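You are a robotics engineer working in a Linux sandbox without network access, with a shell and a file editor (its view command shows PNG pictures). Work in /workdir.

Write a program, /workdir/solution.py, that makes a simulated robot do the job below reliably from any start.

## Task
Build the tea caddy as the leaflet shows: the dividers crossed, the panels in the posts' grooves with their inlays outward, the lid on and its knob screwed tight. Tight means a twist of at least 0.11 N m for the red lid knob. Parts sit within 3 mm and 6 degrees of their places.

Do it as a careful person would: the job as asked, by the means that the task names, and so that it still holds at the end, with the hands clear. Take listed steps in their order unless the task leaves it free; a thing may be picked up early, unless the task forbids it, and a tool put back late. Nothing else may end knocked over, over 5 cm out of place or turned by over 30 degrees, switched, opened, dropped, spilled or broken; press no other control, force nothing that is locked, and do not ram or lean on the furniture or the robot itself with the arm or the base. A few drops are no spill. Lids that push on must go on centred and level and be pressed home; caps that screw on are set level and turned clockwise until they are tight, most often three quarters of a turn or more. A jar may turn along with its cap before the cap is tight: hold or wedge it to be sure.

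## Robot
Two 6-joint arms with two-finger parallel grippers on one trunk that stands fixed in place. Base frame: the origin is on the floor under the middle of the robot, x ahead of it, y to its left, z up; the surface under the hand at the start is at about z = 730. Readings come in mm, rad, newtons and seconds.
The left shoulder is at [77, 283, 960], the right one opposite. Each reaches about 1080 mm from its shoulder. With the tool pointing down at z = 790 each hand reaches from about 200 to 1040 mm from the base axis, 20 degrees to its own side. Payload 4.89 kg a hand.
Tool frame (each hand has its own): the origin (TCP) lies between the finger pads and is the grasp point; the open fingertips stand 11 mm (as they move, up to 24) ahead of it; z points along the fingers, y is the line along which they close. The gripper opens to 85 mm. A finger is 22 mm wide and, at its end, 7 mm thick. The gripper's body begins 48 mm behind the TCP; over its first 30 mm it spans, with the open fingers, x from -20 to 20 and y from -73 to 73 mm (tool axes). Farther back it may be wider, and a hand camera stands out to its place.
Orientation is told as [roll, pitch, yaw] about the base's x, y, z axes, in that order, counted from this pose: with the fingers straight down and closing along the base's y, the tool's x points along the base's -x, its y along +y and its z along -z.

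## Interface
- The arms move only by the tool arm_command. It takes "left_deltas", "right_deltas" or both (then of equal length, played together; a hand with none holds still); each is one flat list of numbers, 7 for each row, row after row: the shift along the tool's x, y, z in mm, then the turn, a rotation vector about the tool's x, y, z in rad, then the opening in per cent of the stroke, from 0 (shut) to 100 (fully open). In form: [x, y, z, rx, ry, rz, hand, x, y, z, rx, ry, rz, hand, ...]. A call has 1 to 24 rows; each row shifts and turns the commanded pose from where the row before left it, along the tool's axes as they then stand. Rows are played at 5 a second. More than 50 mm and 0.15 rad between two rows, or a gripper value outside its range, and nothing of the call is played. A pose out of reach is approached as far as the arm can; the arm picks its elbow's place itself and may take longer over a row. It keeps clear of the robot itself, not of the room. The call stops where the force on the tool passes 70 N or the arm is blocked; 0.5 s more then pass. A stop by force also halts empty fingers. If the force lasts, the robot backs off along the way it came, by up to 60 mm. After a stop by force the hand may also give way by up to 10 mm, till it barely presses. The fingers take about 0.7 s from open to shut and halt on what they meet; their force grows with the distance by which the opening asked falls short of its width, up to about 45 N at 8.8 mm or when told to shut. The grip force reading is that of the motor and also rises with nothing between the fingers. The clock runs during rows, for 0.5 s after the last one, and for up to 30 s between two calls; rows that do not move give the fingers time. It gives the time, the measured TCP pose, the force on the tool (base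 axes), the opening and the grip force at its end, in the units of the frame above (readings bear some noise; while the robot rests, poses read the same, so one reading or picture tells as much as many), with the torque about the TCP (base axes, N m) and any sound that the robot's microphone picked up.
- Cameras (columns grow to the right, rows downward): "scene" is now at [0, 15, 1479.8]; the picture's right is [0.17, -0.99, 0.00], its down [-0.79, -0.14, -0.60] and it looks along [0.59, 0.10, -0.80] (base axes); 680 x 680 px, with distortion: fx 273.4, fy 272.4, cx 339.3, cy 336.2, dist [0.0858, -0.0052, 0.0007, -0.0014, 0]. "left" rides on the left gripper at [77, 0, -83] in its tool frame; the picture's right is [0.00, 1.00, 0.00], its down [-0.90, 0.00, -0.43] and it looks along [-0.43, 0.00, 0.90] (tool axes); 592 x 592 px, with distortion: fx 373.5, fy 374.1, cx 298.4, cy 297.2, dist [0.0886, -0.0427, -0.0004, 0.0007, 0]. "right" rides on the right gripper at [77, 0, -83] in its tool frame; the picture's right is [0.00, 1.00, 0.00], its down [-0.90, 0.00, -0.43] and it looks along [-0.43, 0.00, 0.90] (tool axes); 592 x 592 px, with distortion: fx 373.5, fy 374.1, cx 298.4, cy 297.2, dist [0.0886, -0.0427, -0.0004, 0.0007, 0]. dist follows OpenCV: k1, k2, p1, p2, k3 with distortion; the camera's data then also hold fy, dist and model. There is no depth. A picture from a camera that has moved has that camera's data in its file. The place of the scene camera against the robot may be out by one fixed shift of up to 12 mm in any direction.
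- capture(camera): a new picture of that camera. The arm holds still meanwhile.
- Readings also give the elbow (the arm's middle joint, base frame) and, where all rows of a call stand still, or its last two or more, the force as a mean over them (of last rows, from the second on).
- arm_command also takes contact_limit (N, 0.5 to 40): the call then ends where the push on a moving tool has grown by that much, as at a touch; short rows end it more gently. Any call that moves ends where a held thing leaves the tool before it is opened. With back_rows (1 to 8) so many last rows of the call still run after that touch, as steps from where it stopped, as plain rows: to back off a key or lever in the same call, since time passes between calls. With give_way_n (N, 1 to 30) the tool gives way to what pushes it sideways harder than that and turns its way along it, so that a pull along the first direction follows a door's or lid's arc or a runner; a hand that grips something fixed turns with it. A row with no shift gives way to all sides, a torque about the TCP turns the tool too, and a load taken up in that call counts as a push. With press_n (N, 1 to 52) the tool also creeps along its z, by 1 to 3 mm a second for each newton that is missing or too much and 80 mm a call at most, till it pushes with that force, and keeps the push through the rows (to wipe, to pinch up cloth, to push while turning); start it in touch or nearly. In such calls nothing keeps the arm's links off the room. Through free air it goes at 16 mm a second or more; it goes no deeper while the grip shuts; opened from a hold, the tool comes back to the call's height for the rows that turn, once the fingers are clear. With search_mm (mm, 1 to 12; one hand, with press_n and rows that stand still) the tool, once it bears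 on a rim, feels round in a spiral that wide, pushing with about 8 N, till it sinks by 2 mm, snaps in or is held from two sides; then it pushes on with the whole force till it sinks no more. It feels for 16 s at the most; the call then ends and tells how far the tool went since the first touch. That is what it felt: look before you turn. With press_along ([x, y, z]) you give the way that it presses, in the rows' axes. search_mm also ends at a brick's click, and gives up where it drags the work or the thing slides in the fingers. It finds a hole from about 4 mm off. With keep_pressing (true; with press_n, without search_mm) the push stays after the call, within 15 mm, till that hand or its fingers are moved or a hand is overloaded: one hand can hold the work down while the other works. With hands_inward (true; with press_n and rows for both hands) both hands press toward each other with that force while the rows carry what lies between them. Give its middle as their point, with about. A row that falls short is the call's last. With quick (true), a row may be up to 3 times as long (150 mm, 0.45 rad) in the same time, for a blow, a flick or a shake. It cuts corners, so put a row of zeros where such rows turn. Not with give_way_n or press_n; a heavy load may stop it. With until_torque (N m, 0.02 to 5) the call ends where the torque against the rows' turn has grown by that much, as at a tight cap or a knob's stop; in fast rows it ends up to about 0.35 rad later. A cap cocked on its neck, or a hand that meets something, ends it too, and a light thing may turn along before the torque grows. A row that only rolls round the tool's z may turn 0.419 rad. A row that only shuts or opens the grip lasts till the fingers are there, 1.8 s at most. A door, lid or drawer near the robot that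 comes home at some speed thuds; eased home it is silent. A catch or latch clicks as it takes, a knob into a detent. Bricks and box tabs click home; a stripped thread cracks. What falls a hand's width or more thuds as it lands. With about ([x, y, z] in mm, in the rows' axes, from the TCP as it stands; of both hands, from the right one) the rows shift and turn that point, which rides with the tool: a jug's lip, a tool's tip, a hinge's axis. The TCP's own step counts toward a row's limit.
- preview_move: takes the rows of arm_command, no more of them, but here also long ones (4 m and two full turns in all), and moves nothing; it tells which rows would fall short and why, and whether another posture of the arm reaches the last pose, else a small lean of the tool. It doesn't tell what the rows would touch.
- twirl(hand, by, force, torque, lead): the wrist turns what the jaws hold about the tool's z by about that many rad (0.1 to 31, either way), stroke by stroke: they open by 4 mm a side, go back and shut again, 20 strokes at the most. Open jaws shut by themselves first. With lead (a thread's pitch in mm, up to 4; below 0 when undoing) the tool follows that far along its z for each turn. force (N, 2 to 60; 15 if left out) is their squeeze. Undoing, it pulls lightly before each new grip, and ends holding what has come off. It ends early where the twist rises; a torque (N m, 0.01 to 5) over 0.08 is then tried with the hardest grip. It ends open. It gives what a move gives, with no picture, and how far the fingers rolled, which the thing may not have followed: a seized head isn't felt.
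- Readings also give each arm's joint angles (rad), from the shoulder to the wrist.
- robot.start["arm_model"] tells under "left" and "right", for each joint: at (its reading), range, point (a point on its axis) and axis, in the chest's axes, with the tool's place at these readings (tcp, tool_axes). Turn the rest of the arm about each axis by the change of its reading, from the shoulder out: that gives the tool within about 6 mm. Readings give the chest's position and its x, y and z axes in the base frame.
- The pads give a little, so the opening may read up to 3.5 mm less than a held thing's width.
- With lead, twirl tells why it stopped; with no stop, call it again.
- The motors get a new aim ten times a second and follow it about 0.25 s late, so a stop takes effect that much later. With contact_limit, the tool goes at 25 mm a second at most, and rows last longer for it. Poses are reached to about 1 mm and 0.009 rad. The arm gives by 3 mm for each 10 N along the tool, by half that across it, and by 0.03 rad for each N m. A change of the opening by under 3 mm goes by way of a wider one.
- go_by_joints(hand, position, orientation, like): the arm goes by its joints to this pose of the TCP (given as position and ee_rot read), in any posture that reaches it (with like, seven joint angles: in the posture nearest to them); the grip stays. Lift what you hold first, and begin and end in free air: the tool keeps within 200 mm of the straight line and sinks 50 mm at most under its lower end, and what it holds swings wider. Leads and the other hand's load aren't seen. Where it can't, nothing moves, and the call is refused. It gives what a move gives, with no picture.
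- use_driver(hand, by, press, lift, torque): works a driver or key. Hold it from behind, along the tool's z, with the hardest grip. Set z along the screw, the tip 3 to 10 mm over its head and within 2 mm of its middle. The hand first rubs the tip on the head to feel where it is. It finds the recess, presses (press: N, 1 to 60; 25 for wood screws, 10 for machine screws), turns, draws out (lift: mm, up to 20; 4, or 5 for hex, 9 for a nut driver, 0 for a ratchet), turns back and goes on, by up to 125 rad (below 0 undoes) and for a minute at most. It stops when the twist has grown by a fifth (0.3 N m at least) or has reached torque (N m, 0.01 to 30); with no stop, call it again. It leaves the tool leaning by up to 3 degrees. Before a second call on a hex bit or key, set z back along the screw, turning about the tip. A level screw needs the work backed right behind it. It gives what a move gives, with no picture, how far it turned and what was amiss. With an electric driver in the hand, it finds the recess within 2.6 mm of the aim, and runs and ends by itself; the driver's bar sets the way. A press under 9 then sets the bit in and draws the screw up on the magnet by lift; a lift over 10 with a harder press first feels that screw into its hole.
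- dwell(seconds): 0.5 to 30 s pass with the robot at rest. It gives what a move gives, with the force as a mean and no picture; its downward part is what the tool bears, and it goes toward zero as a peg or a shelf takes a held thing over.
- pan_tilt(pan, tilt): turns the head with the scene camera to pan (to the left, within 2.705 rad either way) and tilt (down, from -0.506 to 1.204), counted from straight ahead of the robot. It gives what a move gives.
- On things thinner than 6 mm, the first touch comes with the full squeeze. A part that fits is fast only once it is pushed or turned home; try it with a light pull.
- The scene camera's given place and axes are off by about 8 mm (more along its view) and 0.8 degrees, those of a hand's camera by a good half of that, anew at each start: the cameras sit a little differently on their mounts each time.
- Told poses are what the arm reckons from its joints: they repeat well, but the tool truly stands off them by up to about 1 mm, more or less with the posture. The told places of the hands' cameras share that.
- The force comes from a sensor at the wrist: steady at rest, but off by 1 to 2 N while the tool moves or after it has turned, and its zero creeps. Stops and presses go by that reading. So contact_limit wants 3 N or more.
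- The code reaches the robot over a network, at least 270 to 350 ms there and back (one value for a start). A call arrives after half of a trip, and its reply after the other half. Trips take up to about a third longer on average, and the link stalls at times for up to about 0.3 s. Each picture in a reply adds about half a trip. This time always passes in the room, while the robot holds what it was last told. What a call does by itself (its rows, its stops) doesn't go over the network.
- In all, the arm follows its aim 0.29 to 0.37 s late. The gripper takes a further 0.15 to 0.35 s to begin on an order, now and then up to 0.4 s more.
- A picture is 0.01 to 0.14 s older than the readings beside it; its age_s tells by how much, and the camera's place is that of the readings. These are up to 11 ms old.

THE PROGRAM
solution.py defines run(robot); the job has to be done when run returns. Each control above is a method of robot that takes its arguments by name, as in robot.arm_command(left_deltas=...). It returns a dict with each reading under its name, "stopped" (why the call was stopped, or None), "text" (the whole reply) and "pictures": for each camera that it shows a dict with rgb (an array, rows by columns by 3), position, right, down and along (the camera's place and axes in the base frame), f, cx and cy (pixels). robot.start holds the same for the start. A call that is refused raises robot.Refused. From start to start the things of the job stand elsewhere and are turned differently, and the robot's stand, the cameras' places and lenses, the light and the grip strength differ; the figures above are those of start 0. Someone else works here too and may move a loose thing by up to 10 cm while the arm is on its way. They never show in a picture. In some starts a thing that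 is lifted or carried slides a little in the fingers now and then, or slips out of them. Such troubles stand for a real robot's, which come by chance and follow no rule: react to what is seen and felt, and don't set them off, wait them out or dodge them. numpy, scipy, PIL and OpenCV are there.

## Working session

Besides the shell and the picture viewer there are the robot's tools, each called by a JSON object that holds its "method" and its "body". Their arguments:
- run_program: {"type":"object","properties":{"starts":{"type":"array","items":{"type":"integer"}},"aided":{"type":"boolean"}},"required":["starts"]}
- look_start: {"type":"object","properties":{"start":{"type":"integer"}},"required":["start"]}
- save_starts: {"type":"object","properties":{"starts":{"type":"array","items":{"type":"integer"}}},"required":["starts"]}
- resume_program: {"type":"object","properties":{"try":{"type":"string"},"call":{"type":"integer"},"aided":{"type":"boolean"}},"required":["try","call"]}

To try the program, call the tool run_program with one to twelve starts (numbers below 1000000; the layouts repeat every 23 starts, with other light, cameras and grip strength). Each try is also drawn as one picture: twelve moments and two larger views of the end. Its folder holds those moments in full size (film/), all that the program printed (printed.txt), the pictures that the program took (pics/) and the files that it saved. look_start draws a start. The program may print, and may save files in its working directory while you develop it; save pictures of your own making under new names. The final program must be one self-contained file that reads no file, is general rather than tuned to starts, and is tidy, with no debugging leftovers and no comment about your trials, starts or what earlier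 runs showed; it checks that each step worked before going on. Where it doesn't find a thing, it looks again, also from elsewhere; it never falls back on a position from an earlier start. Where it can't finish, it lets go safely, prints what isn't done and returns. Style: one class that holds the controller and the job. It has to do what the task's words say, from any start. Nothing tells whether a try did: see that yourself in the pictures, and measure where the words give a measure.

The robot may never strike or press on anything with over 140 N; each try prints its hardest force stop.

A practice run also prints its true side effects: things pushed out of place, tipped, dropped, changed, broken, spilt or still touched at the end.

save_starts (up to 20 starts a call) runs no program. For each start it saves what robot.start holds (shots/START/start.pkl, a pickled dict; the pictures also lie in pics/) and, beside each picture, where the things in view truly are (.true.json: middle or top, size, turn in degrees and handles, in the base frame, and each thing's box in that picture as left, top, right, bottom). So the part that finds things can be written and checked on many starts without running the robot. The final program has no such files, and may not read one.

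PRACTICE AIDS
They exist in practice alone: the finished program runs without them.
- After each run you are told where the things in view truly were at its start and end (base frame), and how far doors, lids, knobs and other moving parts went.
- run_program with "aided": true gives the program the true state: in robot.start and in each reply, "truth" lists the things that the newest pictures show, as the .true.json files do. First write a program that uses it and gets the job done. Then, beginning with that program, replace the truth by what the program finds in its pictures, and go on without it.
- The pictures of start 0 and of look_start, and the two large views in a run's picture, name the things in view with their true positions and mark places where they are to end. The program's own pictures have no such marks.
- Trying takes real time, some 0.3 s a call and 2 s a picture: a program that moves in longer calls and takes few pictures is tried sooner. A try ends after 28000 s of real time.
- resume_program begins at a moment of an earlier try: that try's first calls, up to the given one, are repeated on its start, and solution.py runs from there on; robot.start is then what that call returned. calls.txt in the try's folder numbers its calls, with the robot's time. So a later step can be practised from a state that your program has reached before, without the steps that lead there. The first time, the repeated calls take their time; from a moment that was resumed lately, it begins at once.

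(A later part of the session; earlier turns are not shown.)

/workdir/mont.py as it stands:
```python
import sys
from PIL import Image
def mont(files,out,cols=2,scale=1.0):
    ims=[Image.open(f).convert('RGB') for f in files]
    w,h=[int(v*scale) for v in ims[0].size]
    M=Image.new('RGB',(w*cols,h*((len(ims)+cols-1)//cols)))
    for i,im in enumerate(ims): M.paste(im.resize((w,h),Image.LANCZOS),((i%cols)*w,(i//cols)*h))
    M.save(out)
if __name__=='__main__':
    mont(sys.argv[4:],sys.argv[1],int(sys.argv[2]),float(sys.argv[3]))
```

View /workdir/start0/pics/000_scene.png

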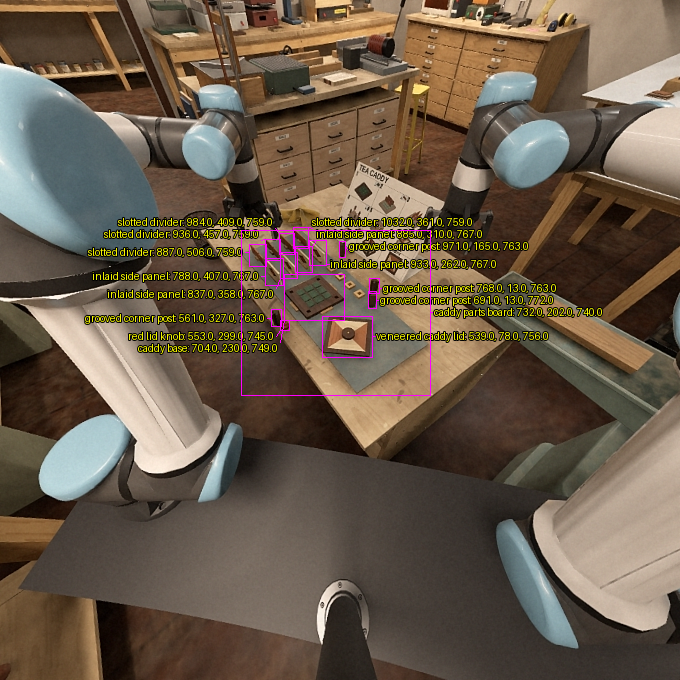

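```bash
cd /workdir && R=runs/009_start4; python3 mont.py m1.png 3 1.0 $R/d0_held.png $R/d0_hover.png $R/d1_after.png $R/d2_held.png $R/d2_hover.png $R/d2_after.png; python3 mont.py m2.png 3 1.0 $R/p0_held.png $R/p0_hover.png $R/p1_hover.png $R/w0_held.png $R/w0_hover.png $R/w0_after.png; python3 mont.py m3.png 3 1.0 $R/lid_held.png $R/lid_hover.png $R/lid_after.png $R/knob_held.png $R/knob_hover.png $R/end.png; tail -30 $R/printed.txt | cut -c1-400
```

```text
   at grasp [234.4 170.  778.7] F [-0.4, 0.2, 0.2] T [-0.06, -0.04, 0.0] gap 60.1 None []
grip 0 44.0 36.4 [-0.6, 0.5, 0.5] None
   gripped [234.5 170.1 779. ] F [-0.6, 0.5, 0.5] T [-0.09, -0.07, -0.02] gap 44.0 None []
   lifted [234.6 169.9 798.8] F [-0.4, 0.4, -2.5] T [-0.07, -0.05, -0.03] gap 44.0 None []
   hover [0.000e+00 4.000e-01 8.542e+02] F [0.2, 0.1, -0.4] T [-0.12, -0.01, -0.01] gap 44.0 None []
   down (want 844.0) [-4.000e-01  8.000e-01  8.514e+02] F [-0.2, 0.1, 0.6] T [-0.07, -0.08, 0.02] gap 44.0 stopped in row 4 (left hand): the force on the tool changed by as much as was asked; the commanded pose now lies on the row's line, as far along as the tool got []
   search [6.000e-01 2.000e+00 8.497e+02] F [0.7, 1.0, 6.0] T [0.05, 0.03, -0.04] gap 44.0 None ['the left tool went since the first touch: [0.6, -1.6, -1.4]']
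   up5 [  1.6   2.2 851.2] F [0.0, 0.2, -2.6] T [-0.01, 0.0, 0.02] gap 44.0 None []
   up3 [  1.6   2.2 854.1] F [-0.6, -0.4, -1.9] T [0.04, -0.12, -0.01] gap 44.0 None []
   down again [  1.3   2.8 850. ] F [0.3, -0.7, 0.4] T [0.08, 0.0, 0.06] gap 44.0 stopped in row 5 (left hand): the force on the tool changed by as much as was asked; the commanded pose now lies on the row's line, as far along as the tool got []
grip 70 70.1 0.1 [0.0, -0.3, -0.1] None
      grooved corner post [ 61.1 -59.5 778. ] -44.0 0
      inlaid side panel [  1.7 -60.9 783. ] -134.0 0
      slotted divider [ 25.1  -3.6 764. ] -134.0 84
      grooved corner post [-58.4 -61.5 778. ] -135.0 1
      slotted divider [ 25.8  35.3 766. ] -134.0 75
      grooved corner post [ 59.1  74.1 781. ] 46.0 29
      inlaid side panel [-60.5  -1.4 783. ] 136.0 0
      slotted divider [ 44.2  12.6 786. ] 134.0 178
      grooved corner post [-60.4  62.2 779. ] 136.0 6
      inlaid side panel [-26.5   1.4 783. ] -46.0 90
      veneered caddy lid [  2.5   3.5 824. ] 53.0 2
grip 50 49.9 0.0 [-0.5, 0.4, 1.2] None
   at grasp [425.6  -2.  765.3] F [-1.0, 0.3, 0.4] T [0.01, -0.15, 0.0] gap 49.9 None []
grip 0 29.4 37.1 [-0.3, -0.1, 0.7] None
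   gripped [425.7  -1.9 765.3] F [-0.3, -0.1, 0.7] T [0.02, -0.05, -0.02] gap 29.4 None []
   lifted [425.7  -1.9 784.5] F [0.2, 0.3, -0.5] T [-0.03, 0.04, -0.03] gap 29.4 None []
   down [-2.000e-01  5.000e-01  8.764e+02] F [-0.2, 0.0, 0.9] T [-0.03, -0.05, 0.01] gap 29.4 stopped in row 3 (left hand): the force on the tool changed by as much as was asked; the commanded pose now lies on the row's line, as far along as the tool got []
   twirl [-8.000e-01 -4.000e-01  8.734e+02] F [0.5, -1.0, -1.3] T [0.13, 0.08, 0.05] gap 0.0 the grip shut on nothing ['fingers rolled: 2.793', 'strokes: 2']
   twirl [-8.000e-01 -3.000e-01  8.734e+02] F [0.1, -1.3, -1.3] T [0.18, 0.03, 0.04] gap 0.0 the jaws are shut, and hold nothing ['fingers rolled: 0.0', 'strokes: 0']
```

View /workdir/m1.png

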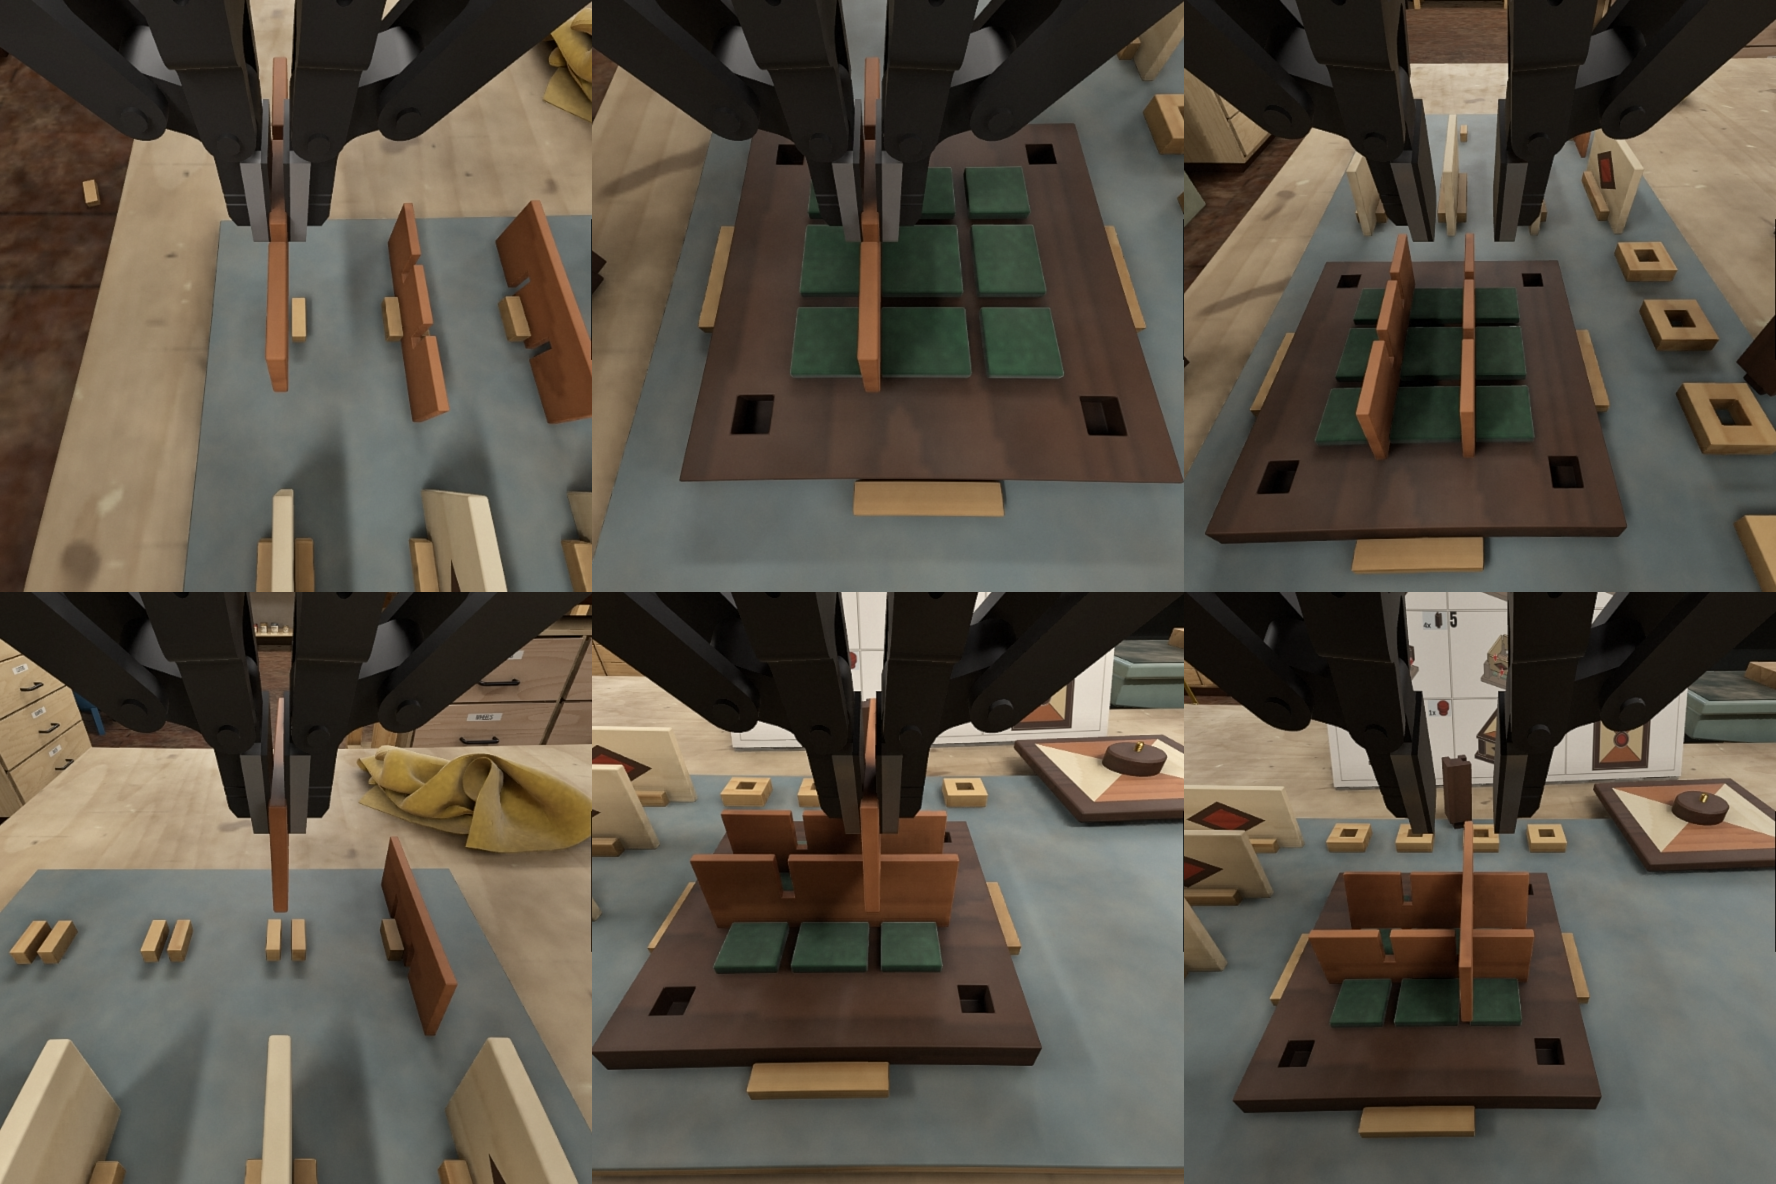

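View /workdir/m2.png

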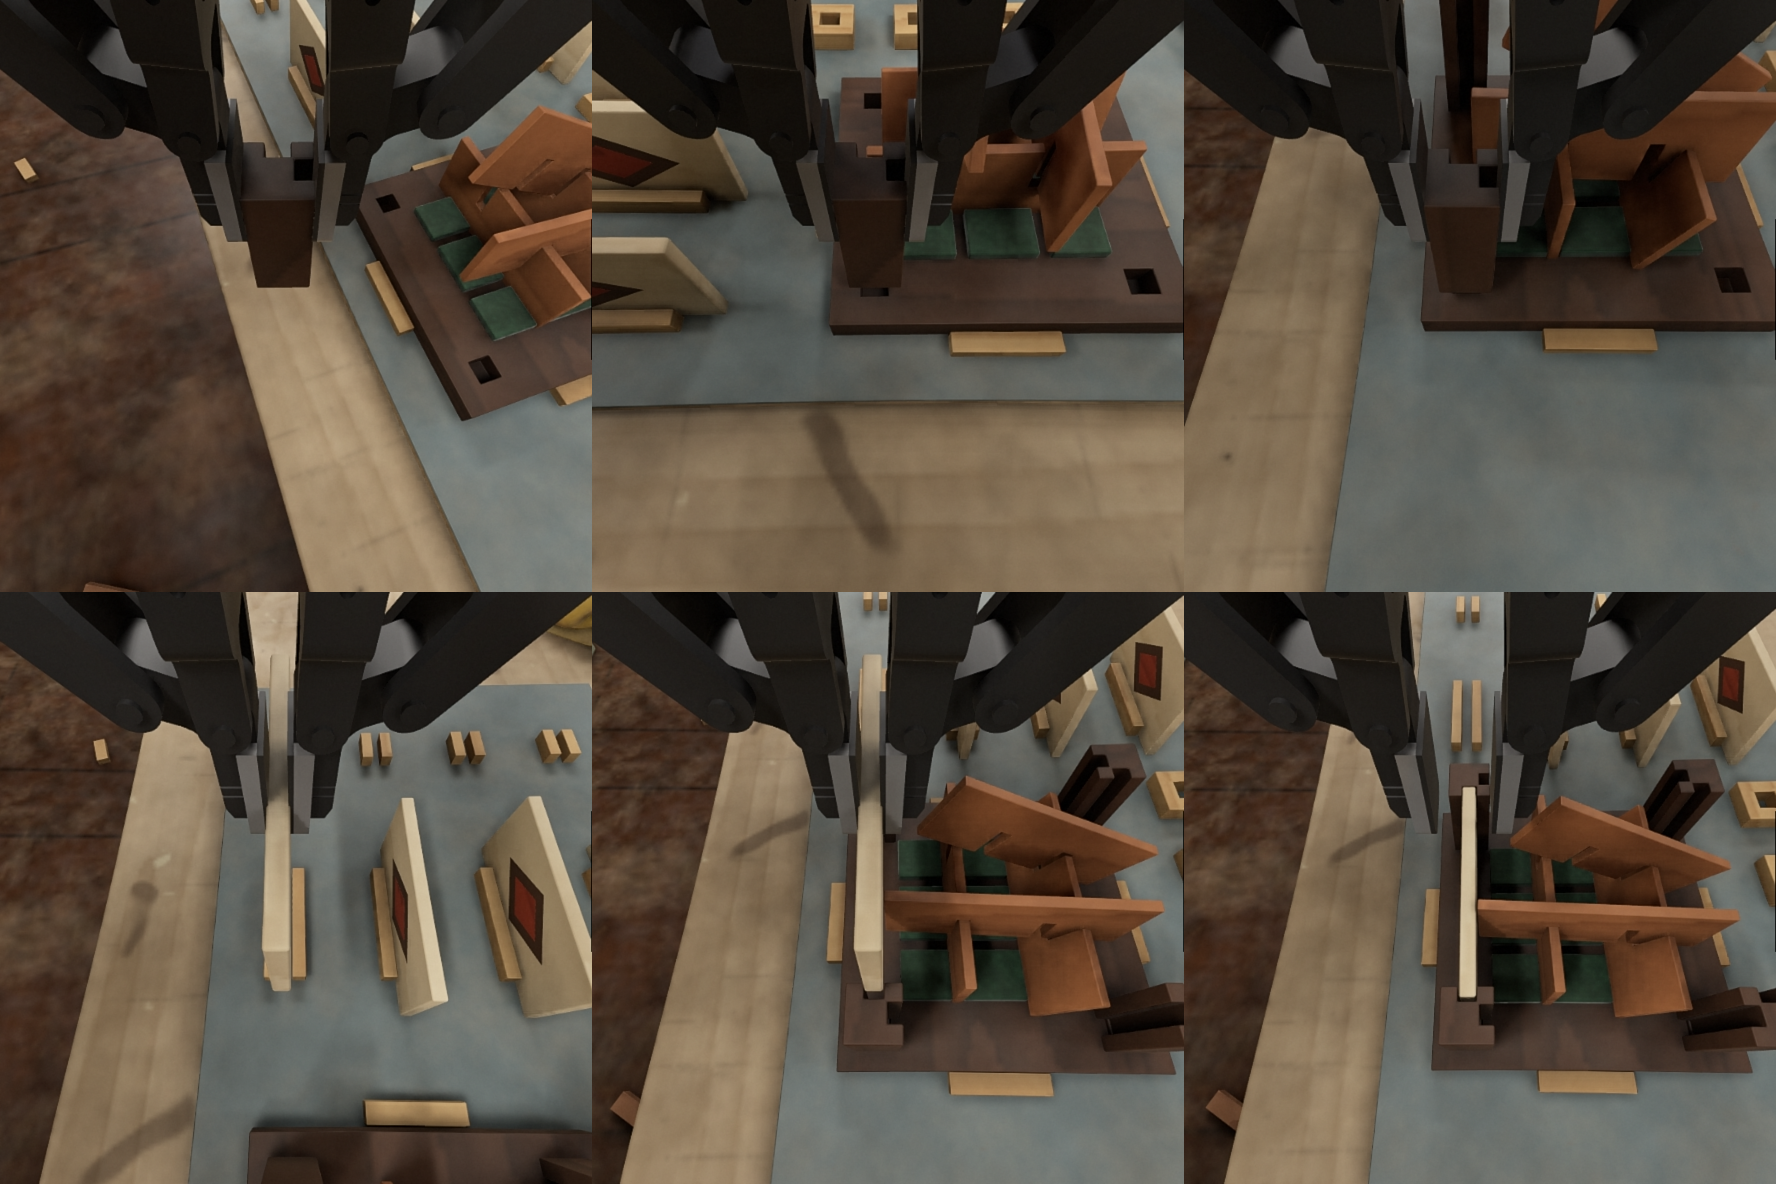

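View /workdir/m3.png

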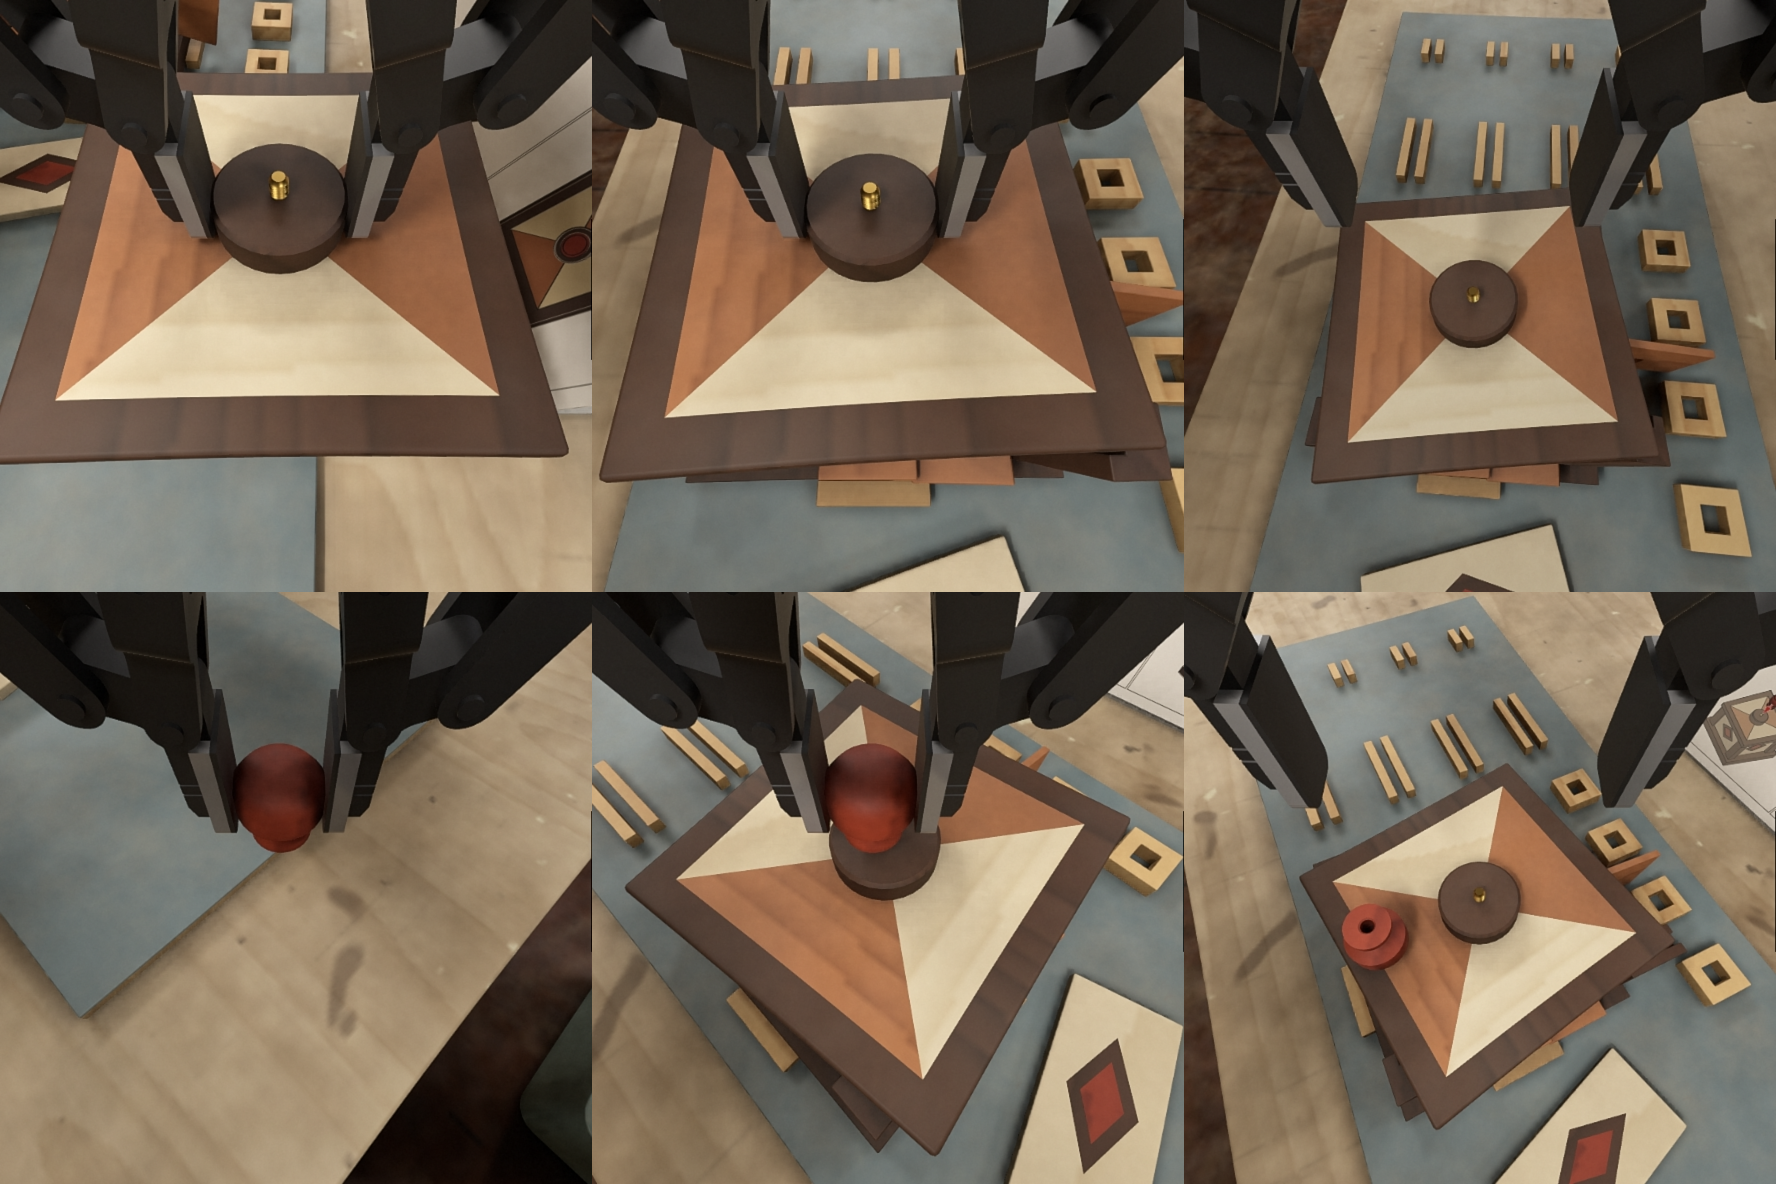

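```bash
cd /workdir && ls runs; for r in 006 007; do d=$(ls -d runs/${r}*); echo == $d; sed -n '/^def run/,$p' $d/solution.py; head -70 $d/printed.txt | cut -c1-200; done; cat runs/009_start4/calls.txt | head -50
```

```text
002_start1
004_start4
005_start1
006_start1
007_start1
008_start0
009_start4
== runs/006_start1
def run(robot):
    c=C(robot); L='left'
    def rep(tag):
        r=c.last; print(tag,r['time'],r['left_position'],r['left_ee_rot'],r['left_joint angles'],r['left_force'])
    c.move(L,[739,194,880],tool(45)); rep('arr')
    for k in range(3):
        c.last=robot.dwell(seconds=.5); rep('dwell')
    p=c.snap(L,'a0'); print(p['position'],p['down'])
    for k in range(3):
        c.cmd(L,[[0]*6+[100]]); rep('zero')
    for k in range(6):
        c.cmd(L,[[0.3 if k<4 else -0.3]+[0]*5+[100]]); rep('step'); p=c.snap(L,'a%d'%(k+1)); print(p['position'],p['down'])
        c.last=robot.dwell(seconds=.5); rep('dwell')
    for k in range(4):
        c.cmd(L,[[0,0,20*(-1)**k]+[0]*3+[100]]+[[0]*6+[100]]*(k*2)); rep('z'); p=c.snap(L,'b%d'%k); print(p['position'],p['down'])
        c.last=robot.dwell(seconds=.5); rep('dwell')
    r=robot.capture(camera='left'); print(r.keys()); print(r['pictures']['left'].keys())
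    print(robot.preview_move(left_deltas=[-400,0,0,0,0,0,100])['text'])
    print(robot.preview_move(left_deltas=[-40,0,0,0,0,0,100]))
left to [739. 194. 880.] err [-0.2  1.   0.5] [ 0.002  0.001 -0.   ] d 624 rho 0.92 F [-1.6, 0.3, -0.1] None
arr 3.3 [738.8, 195.0, 880.5] [0.002, -0.001, 0.785] [0.133, 0.639, 0.0, 1.405, 2.044, 1.574, 0.918] [-1.6, 0.3, -0.1]
dwell 4.7 [738.8, 195.0, 880.6] [0.002, -0.001, 0.785] [0.133, 0.639, 0.0, 1.403, 2.044, 1.574, 0.918] [-1.6, 0.5, -0.2]
dwell 6.2 [738.8, 195.0, 880.6] [0.002, -0.001, 0.785] [0.133, 0.639, 0.0, 1.403, 2.044, 1.574, 0.918] [-1.7, 0.4, -0.3]
dwell 7.6 [738.8, 195.0, 880.6] [0.002, -0.001, 0.785] [0.133, 0.639, 0.0, 1.403, 2.044, 1.574, 0.918] [-1.5, 0.3, 0.2]
[684.8 140.  963.5] [0.6378 0.6372 0.4327]
zero 10.3 [738.7, 193.8, 879.6] [0.002, -0.001, 0.785] [0.134, 0.641, 0.0, 1.403, 2.046, 1.574, 0.92] [-2.0, 0.7, 0.3]
zero 11.5 [738.7, 193.8, 879.5] [0.002, -0.001, 0.785] [0.134, 0.641, 0.0, 1.403, 2.046, 1.574, 0.918] [-1.9, 0.6, 0.4]
zero 12.7 [738.7, 193.8, 879.5] [0.002, -0.001, 0.785] [0.134, 0.641, 0.0, 1.403, 2.046, 1.574, 0.918] [-2.2, 0.7, 0.4]
step 13.9 [738.7, 193.8, 879.5] [0.002, -0.001, 0.785] [0.134, 0.641, 0.0, 1.403, 2.046, 1.574, 0.918] [-1.9, 0.6, 0.0]
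[684.9 138.9 962.7] [0.638  0.6369 0.4328]
dwell 15.9 [738.7, 193.8, 879.5] [0.002, -0.001, 0.785] [0.134, 0.641, 0.0, 1.403, 2.046, 1.574, 0.918] [-1.6, 0.8, 0.1]
step 17.1 [738.7, 193.8, 879.5] [0.002, -0.001, 0.785] [0.134, 0.641, 0.0, 1.403, 2.046, 1.574, 0.918] [-1.6, 1.2, 0.3]
[684.9 138.9 962.7] [0.638  0.6369 0.4328]
dwell 19.1 [738.7, 193.8, 879.5] [0.002, -0.001, 0.785] [0.134, 0.641, 0.0, 1.403, 2.046, 1.574, 0.918] [-1.5, 0.8, 0.1]
step 20.4 [738.7, 193.8, 879.5] [0.002, -0.001, 0.785] [0.134, 0.641, 0.0, 1.403, 2.046, 1.574, 0.918] [-1.6, 0.6, -0.1]
[684.9 138.9 962.7] [0.6381 0.6369 0.4328]
dwell 22.4 [738.7, 193.8, 879.5] [0.002, -0.001, 0.785] [0.134, 0.641, 0.0, 1.403, 2.046, 1.574, 0.918] [-1.7, 0.6, 0.1]
step 23.6 [737.8, 193.0, 879.5] [0.002, -0.001, 0.785] [0.136, 0.641, 0.0, 1.407, 2.046, 1.574, 0.92] [-1.5, 1.1, -0.2]
[683.6 137.9 962.6] [0.638  0.637  0.4329]
dwell 25.6 [737.8, 193.0, 879.6] [0.002, -0.001, 0.785] [0.136, 0.641, 0.0, 1.407, 2.046, 1.574, 0.92] [-1.7, 0.4, -0.3]
step 26.9 [738.8, 194.0, 879.6] [0.002, -0.001, 0.785] [0.134, 0.641, 0.0, 1.403, 2.046, 1.574, 0.92] [-1.8, 0.4, -0.5]
[684.6 138.8 962.9] [0.6377 0.6372 0.4328]
dwell 29.0 [738.6, 193.8, 879.7] [0.002, -0.001, 0.785] [0.134, 0.641, 0.0, 1.405, 2.046, 1.574, 0.92] [-1.9, 0.7, -0.5]
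step 30.2 [738.6, 193.8, 879.7] [0.002, -0.001, 0.785] [0.134, 0.641, 0.0, 1.405, 2.046, 1.574, 0.92] [-2.0, 0.9, -0.6]
[684.6 138.7 962.9] [0.6377 0.6371 0.433 ]
dwell 32.2 [738.6, 193.8, 879.7] [0.002, -0.001, 0.785] [0.134, 0.641, 0.0, 1.405, 2.046, 1.574, 0.92] [-1.9, 0.9, -0.8]
z 33.4 [738.9, 193.5, 859.8] [0.002, -0.001, 0.785] [0.134, 0.665, 0.0, 1.421, 2.086, 1.574, 0.92] [-1.5, 0.2, 0.0]
[684.7 138.4 942.8] [0.6377 0.637  0.433 ]
dwell 35.6 [738.7, 193.5, 859.9] [0.002, -0.001, 0.785] [0.134, 0.663, 0.0, 1.422, 2.086, 1.574, 0.92] [-1.6, -0.1, -0.5]
z 37.3 [738.6, 193.4, 879.8] [0.002, -0.001, 0.785] [0.134, 0.641, 0.0, 1.405, 2.046, 1.574, 0.92] [-1.4, 0.4, -0.6]
[684.3 138.4 962.9] [0.6379 0.637  0.433 ]
dwell 39.3 [738.6, 193.4, 879.7] [0.002, -0.001, 0.785] [0.134, 0.641, 0.0, 1.405, 2.046, 1.574, 0.92] [-1.7, 0.4, -0.6]
z 41.3 [738.7, 193.5, 860.0] [0.002, -0.001, 0.785] [0.134, 0.663, 0.0, 1.422, 2.086, 1.574, 0.92] [-1.8, 0.7, -0.4]
[684.5 138.5 943.1] [0.6379 0.637  0.4328]
dwell 43.4 [738.7, 193.5, 860.0] [0.002, -0.001, 0.785] [0.134, 0.663, 0.0, 1.422, 2.086, 1.574, 0.92] [-1.6, 0.8, -0.5]
z 45.7 [738.5, 193.6, 880.0] [0.002, -0.001, 0.785] [0.134, 0.641, 0.0, 1.405, 2.044, 1.574, 0.92] [-2.2, 0.4, -0.6]
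[684.3 138.6 963. ] [0.638  0.6369 0.4328]
dwell 47.8 [738.5, 193.6, 880.1] [0.002, -0.001, 0.785] [0.134, 0.641, 0.0, 1.405, 2.044, 1.574, 0.92] [-2.3, 0.4, -0.8]
dict_keys(['stopped', 'text', 'taken', 'pictures'])
dict_keys(['position', 'right', 'down', 'along', 'f', 'cx', 'cy', 'fy', 'dist', 'model', 'age_s', 'rgb'])
left hand would fall short: row 1 (row 1: joint 3 at its end (1 is at the shoulder); short by 70.0 mm and 0.0 rad; no clear posture reaches the last pose from here; it does with the tool turned by [0.
{'stopped': None, 'text': 'every row is in reach', 'every row is in reach': '', 'pictures': {}}
== runs/007_start1
def run(robot):
    c=C(robot); L='left'
    c.move(L,[739,194,880],tool(45))
    c.cmd(L,[[0,0,-3,0,0,0,100],[0,0,3,0,0,0,100]])
    P,R=c.pose(L); rng=np.random.default_rng(0)
    def rep(tag):
        p,Q=c.pose(L); print(tag,np.round(p-P,2),np.round(Rot.from_matrix(Q@R.T).as_rotvec()*1000,1))
    def do(rows,**kw):
        nonlocal P,R
        for r in rows:
            P=P+R@np.array(r[:3]); R=R@Rot.from_rotvec(r[3:6]).as_matrix()
        c.cmd(L,[list(r)+[100] for r in rows],**kw)
    for k in range(10):
        d=rng.uniform(-.6,.6,2); a=rng.uniform(-.004,.004,3)
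        do([[*d,-3,*a],[0,0,3,0,0,0]]); rep('detour')
    for k in range(8):
        d=rng.uniform(-.6,.6,2); a=rng.uniform(-.004,.004,3)
        do([[*d,0,*a]]); rep('direct')
    for k in range(8):
        s=(-1)**k
        do([[30*s,20*s,0,0,0,.12*s]]*3+[[0,0,-3,0,0,0],[0,0,3,0,0,0]]); rep('long+detour')
    for k in range(6):
        s=(-1)**k
        do([[30*s,20*s,0,0,0,.12*s]]*3+[[0,0,3*s,0,0,0]]); rep('long+short')
    for k in range(6):
        s=(-1)**k
        do([[0,0,4*s,0,0,0]]*5,contact_limit=5); rep('guarded')
    for k in range(6):
        s=(-1)**k
        do([[0,0,1.5*s,0,0,0]]*6); rep('1.5mm rows')
    for k in range(6):
        s=(-1)**k
        do([[0,0,.5*s,0,0,0]]*7); rep('.5mm rows')
    # touch the base's middle pad
    c.grip(L,0); c.move(L,[739,194,795],tool(45)); P,R=c.pose(L)
    for lim,st in [(4,2),(4,5),(10,2),(20,2)]:
        c.cmd(L,[[0,0,st,0,0,0,0]]*int(24/st),contact_limit=lim); print(c.last['stopped'],c.last['left_position'],c.last['left_force'],c.last['time'])
        c.last=robot.dwell(seconds=.5); print(c.last['left_position'],c.last['left_force'])
        c.cmd(L,[[0,0,0,0,0,0,0]]*2); print(c.last['left_position'],c.last['left_force'])
        c.cmd(L,[[0,0,-10,0,0,0,0]]); print(c.last['left_position'],c.last['left_force'])
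    c.cmd(L,[[0,0,0,0,0,0,0]]*10,press_n=15); print(c.last['text'])
    c.cmd(L,[[0,0,0,0,0,0,0]]*2); print(c.last['left_position'],c.last['left_force'])
    c.cmd(L,[[0,0,-20,0,0,0,0]]); print(c.last['left_position'],c.last['left_force'])
left to [739. 194. 880.] err [0.5 1.  0.7] [ 0.004 -0.001 -0.005] d 624 rho 0.92 F [-2.1, 0.4, 0.0] None
detour [-0.08  0.2  -0.1 ] [-5.3  0.2  2.5]
detour [-0.14  0.56 -0.2 ] [-3.8  1.2  6. ]
detour [-0.4   0.05 -0.49] [-4.5 -2.6  0.8]
detour [-0.28  0.46  0.  ] [-6.7  0.2  0.2]
detour [-0.2   0.09 -0.4 ] [-3.5  1.7  1.1]
detour [-0.09 -0.52 -0.7 ] [-1.2  1.9  2.4]
detour [-0.01 -0.27 -0.3 ] [-0.6 -0.   2.6]
detour [-0.28  0.7  -0.5 ] [-4.4 -1.6  1.4]
detour [-0.67 -0.19 -0.1 ] [-4.8 -0.2  0.6]
detour [-0.58  0.37 -0.3 ] [-6.4  2.9  3.2]
direct [-0.55  0.03 -0.2 ] [-6.8  0.5  2.8]
direct [-0.89 -0.22 -0.21] [-6.5  3.7 -0.8]
direct [-0.12 -0.04 -0.31] [-8.4  0.9  5.6]
direct [-0.23  0.26 -0.31] [-6.6  4.1  2.5]
direct [ 0.24  0.01 -0.31] [-5.8 -0.2  2.5]
direct [ 0.28 -0.16 -0.31] [-0.5  0.   2.3]
direct [-0.5   0.26 -0.1 ] [-5.8 -1.4  1.6]
direct [-0.12  0.18 -0.1 ] [-5.5  3.2  3.4]
long+detour [-0.76 -0.83 -0.17] [-5.4 -1.9  5.3]
long+detour [ 0.34 -0.01 -0.1 ] [-2.7  0.4  5.4]
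long+detour [-0.6  -0.62 -0.08] [-5.2  2.5  5.3]
long+detour [-0.39 -0.2  -0.01] [-6.9  1.8  5.4]
long+detour [-0.13 -0.11  0.21] [-8.   1.3  7.3]
long+detour [ 0.07  0.1  -0.42] [-8.3  0.4  3.4]
long+detour [-0.37 -1.    0.01] [-7.1  1.7  5.3]
long+detour [ 0.44  0.01 -0.12] [-5.5  3.2  6.4]
long+short [-0.06 -0.97 -0.2 ] [-1.  -2.1  0.3]
long+short [-0.1  -0.38 -0.33] [-0.5  3.9  1.4]
long+short [-0.2  -0.56 -0.61] [-2.8 -2.9  4.3]
long+short [ 0.47  0.13 -0.14] [-4.1  0.4  3.4]
long+short [ 0.07 -1.05  0.18] [-6.2 -0.1  7.3]
long+short [ 0.93  0.14 -0.44] [-4.8 -0.3  1.4]
guarded [ 0.14 -0.1  -0.05] [-4.8 -0.3 -0.6]
guarded [ 0.33 -0.36 -0.04] [-4.8 -0.3 -0.6]
guarded [ 0.14 -0.1   0.15] [-4.8 -0.3 -0.6]
guarded [ 0.43 -0.46 -0.14] [-4.8 -0.3 -0.6]
guarded [ 0.14 -0.3  -0.45] [-4.8 -0.3 -0.6]
guarded [ 0.63  0.44 -0.44] [-4.8 -0.3 -0.6]
1.5mm rows [ 0.56 -0.09 -0.35] [-4.8 -0.3 -0.6]
1.5mm rows [ 0.43 -0.66 -0.04] [-4.8 -0.3 -0.6]
1.5mm rows [ 0.46 -0.29 -0.05] [-4.8 -0.3 -0.6]
1.5mm rows [ 0.23  0.24 -0.14] [-4.8 -0.3 -0.6]
1.5mm rows [0.36 0.11 0.35] [-4.8 -0.3 -0.6]
1.5mm rows [ 0.43 -0.16 -0.04] [-4.8 -0.3 -0.6]
.5mm rows [ 0.96 -0.03 -0.25] [-4.8 -0.3 -0.6]
.5mm rows [ 0.43 -0.16 -0.44] [-4.8 -0.3 -0.6]
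.5mm rows [ 0.46 -0.13  0.35] [-4.8 -0.3 -0.6]
.5mm rows [ 0.33 -0.26 -0.04] [-4.8 -0.3 -0.6]
.5mm rows [ 0.56 -0.23 -0.15] [-4.8 -0.3 -0.6]
.5mm rows [ 0.43 -0.26  0.26] [-4.8 -0.3 -0.6]
grip 0 0.0 31.5 [-0.5, 0.2, -1.5] None
left to [739. 194. 795.] err [-0.3 -0.3 -0.4] [ 0.001 -0.001 -0.003] d 608 rho 0.92 F [-0.7, -0.4, -0.1] None
stopped in row 9 (left hand): the force on the tool changed by as much as was asked; the commanded pose now lies on the row's line, as far along as the tool got [738.5, 194.1, 783.2] [0.7, 0.7, 0.5] 1
[738.4, 194.1, 783.2] [0.3, 0.8, 0.2]
[738.4, 194.1, 783.2] [0.4, 0.8, -0.2]
[738.4, 194.0, 793.0] [-0.3, 0.1, -1.0]
stopped in row 4 (left hand): the force on the tool changed by as much as was asked; the commanded pose now lies on the row's line, as far along as the tool got [738.3, 194.0, 783.2] [0.3, 0.1, 1.9] 1
[738.3, 194.0, 783.2] [0.4, 0.3, 1.2]
[738.3, 194.0, 783.2] [0.6, 0.2, 1.3]
[738.8, 193.9, 793.1] [0.1, 0.5, 0.4]
stopped in row 9 (left hand): the force on the tool changed by as much as was asked; the commanded pose now lies on the row's line, as far along as the tool got [738.4, 193.8, 783.2] [0.4, 0.5, 1.7] 1
[738.3, 193.8, 783.2] [-0.7, 0.4, 1.1]
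[738.3, 193.8, 783.2] [-0.4, 0.1, 1.2]
[738.3, 193.8, 793.2] [-0.3, 0.0, 0.1]
stopped in row 11 (left hand): the force on the tool changed by as much as was asked; the commanded pose now lies on the row's line, as far along as the tool got [738.6, 193.9, 783.3] [-0.2, 0.0, 2.4]
[738.6, 193.9, 783.3] [0.0, 0.1, 1.1]
[738.6, 193.9, 783.3] [-0.1, -0.3, 1.1]
[738.7, 193.7, 792.6] [1.0, 0.0, 0.0]
time: 127.2
1 1.8 s arm_command
2 4.8 s arm_command
3 6.7 s arm_command
4 8.1 s arm_command
5 9.2 s arm_command
6 11.5 s arm_command
7 13.0 s arm_command
8 14.7 s arm_command
9 16.0 s arm_command
10 16.3 s capture
11 19.1 s arm_command
12 20.4 s arm_command
13 21.5 s arm_command
14 22.6 s arm_command
15 23.7 s arm_command
16 24.8 s arm_command
17 25.9 s arm_command
18 26.2 s capture
19 28.4 s arm_command
20 30.4 s arm_command
21 31.7 s arm_command
22 33.0 s arm_command
23 34.5 s arm_command
24 35.9 s arm_command
25 37.2 s arm_command
26 37.5 s capture
27 40.2 s arm_command
28 41.3 s arm_command
29 42.6 s arm_command
30 43.6 s arm_command
31 44.7 s arm_command
32 45.8 s arm_command
33 46.9 s arm_command
34 48.0 s arm_command
35 50.3 s arm_command
36 52.0 s arm_command
37 53.7 s arm_command
38 55.0 s arm_command
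39 55.2 s capture
40 58.1 s arm_command
41 59.4 s arm_command
42 60.5 s arm_command
43 60.8 s capture
44 63.0 s arm_command
45 65.0 s arm_command
46 66.3 s arm_command
47 67.6 s arm_command
48 69.0 s arm_command
49 70.5 s arm_command
50 71.8 s arm_command
```

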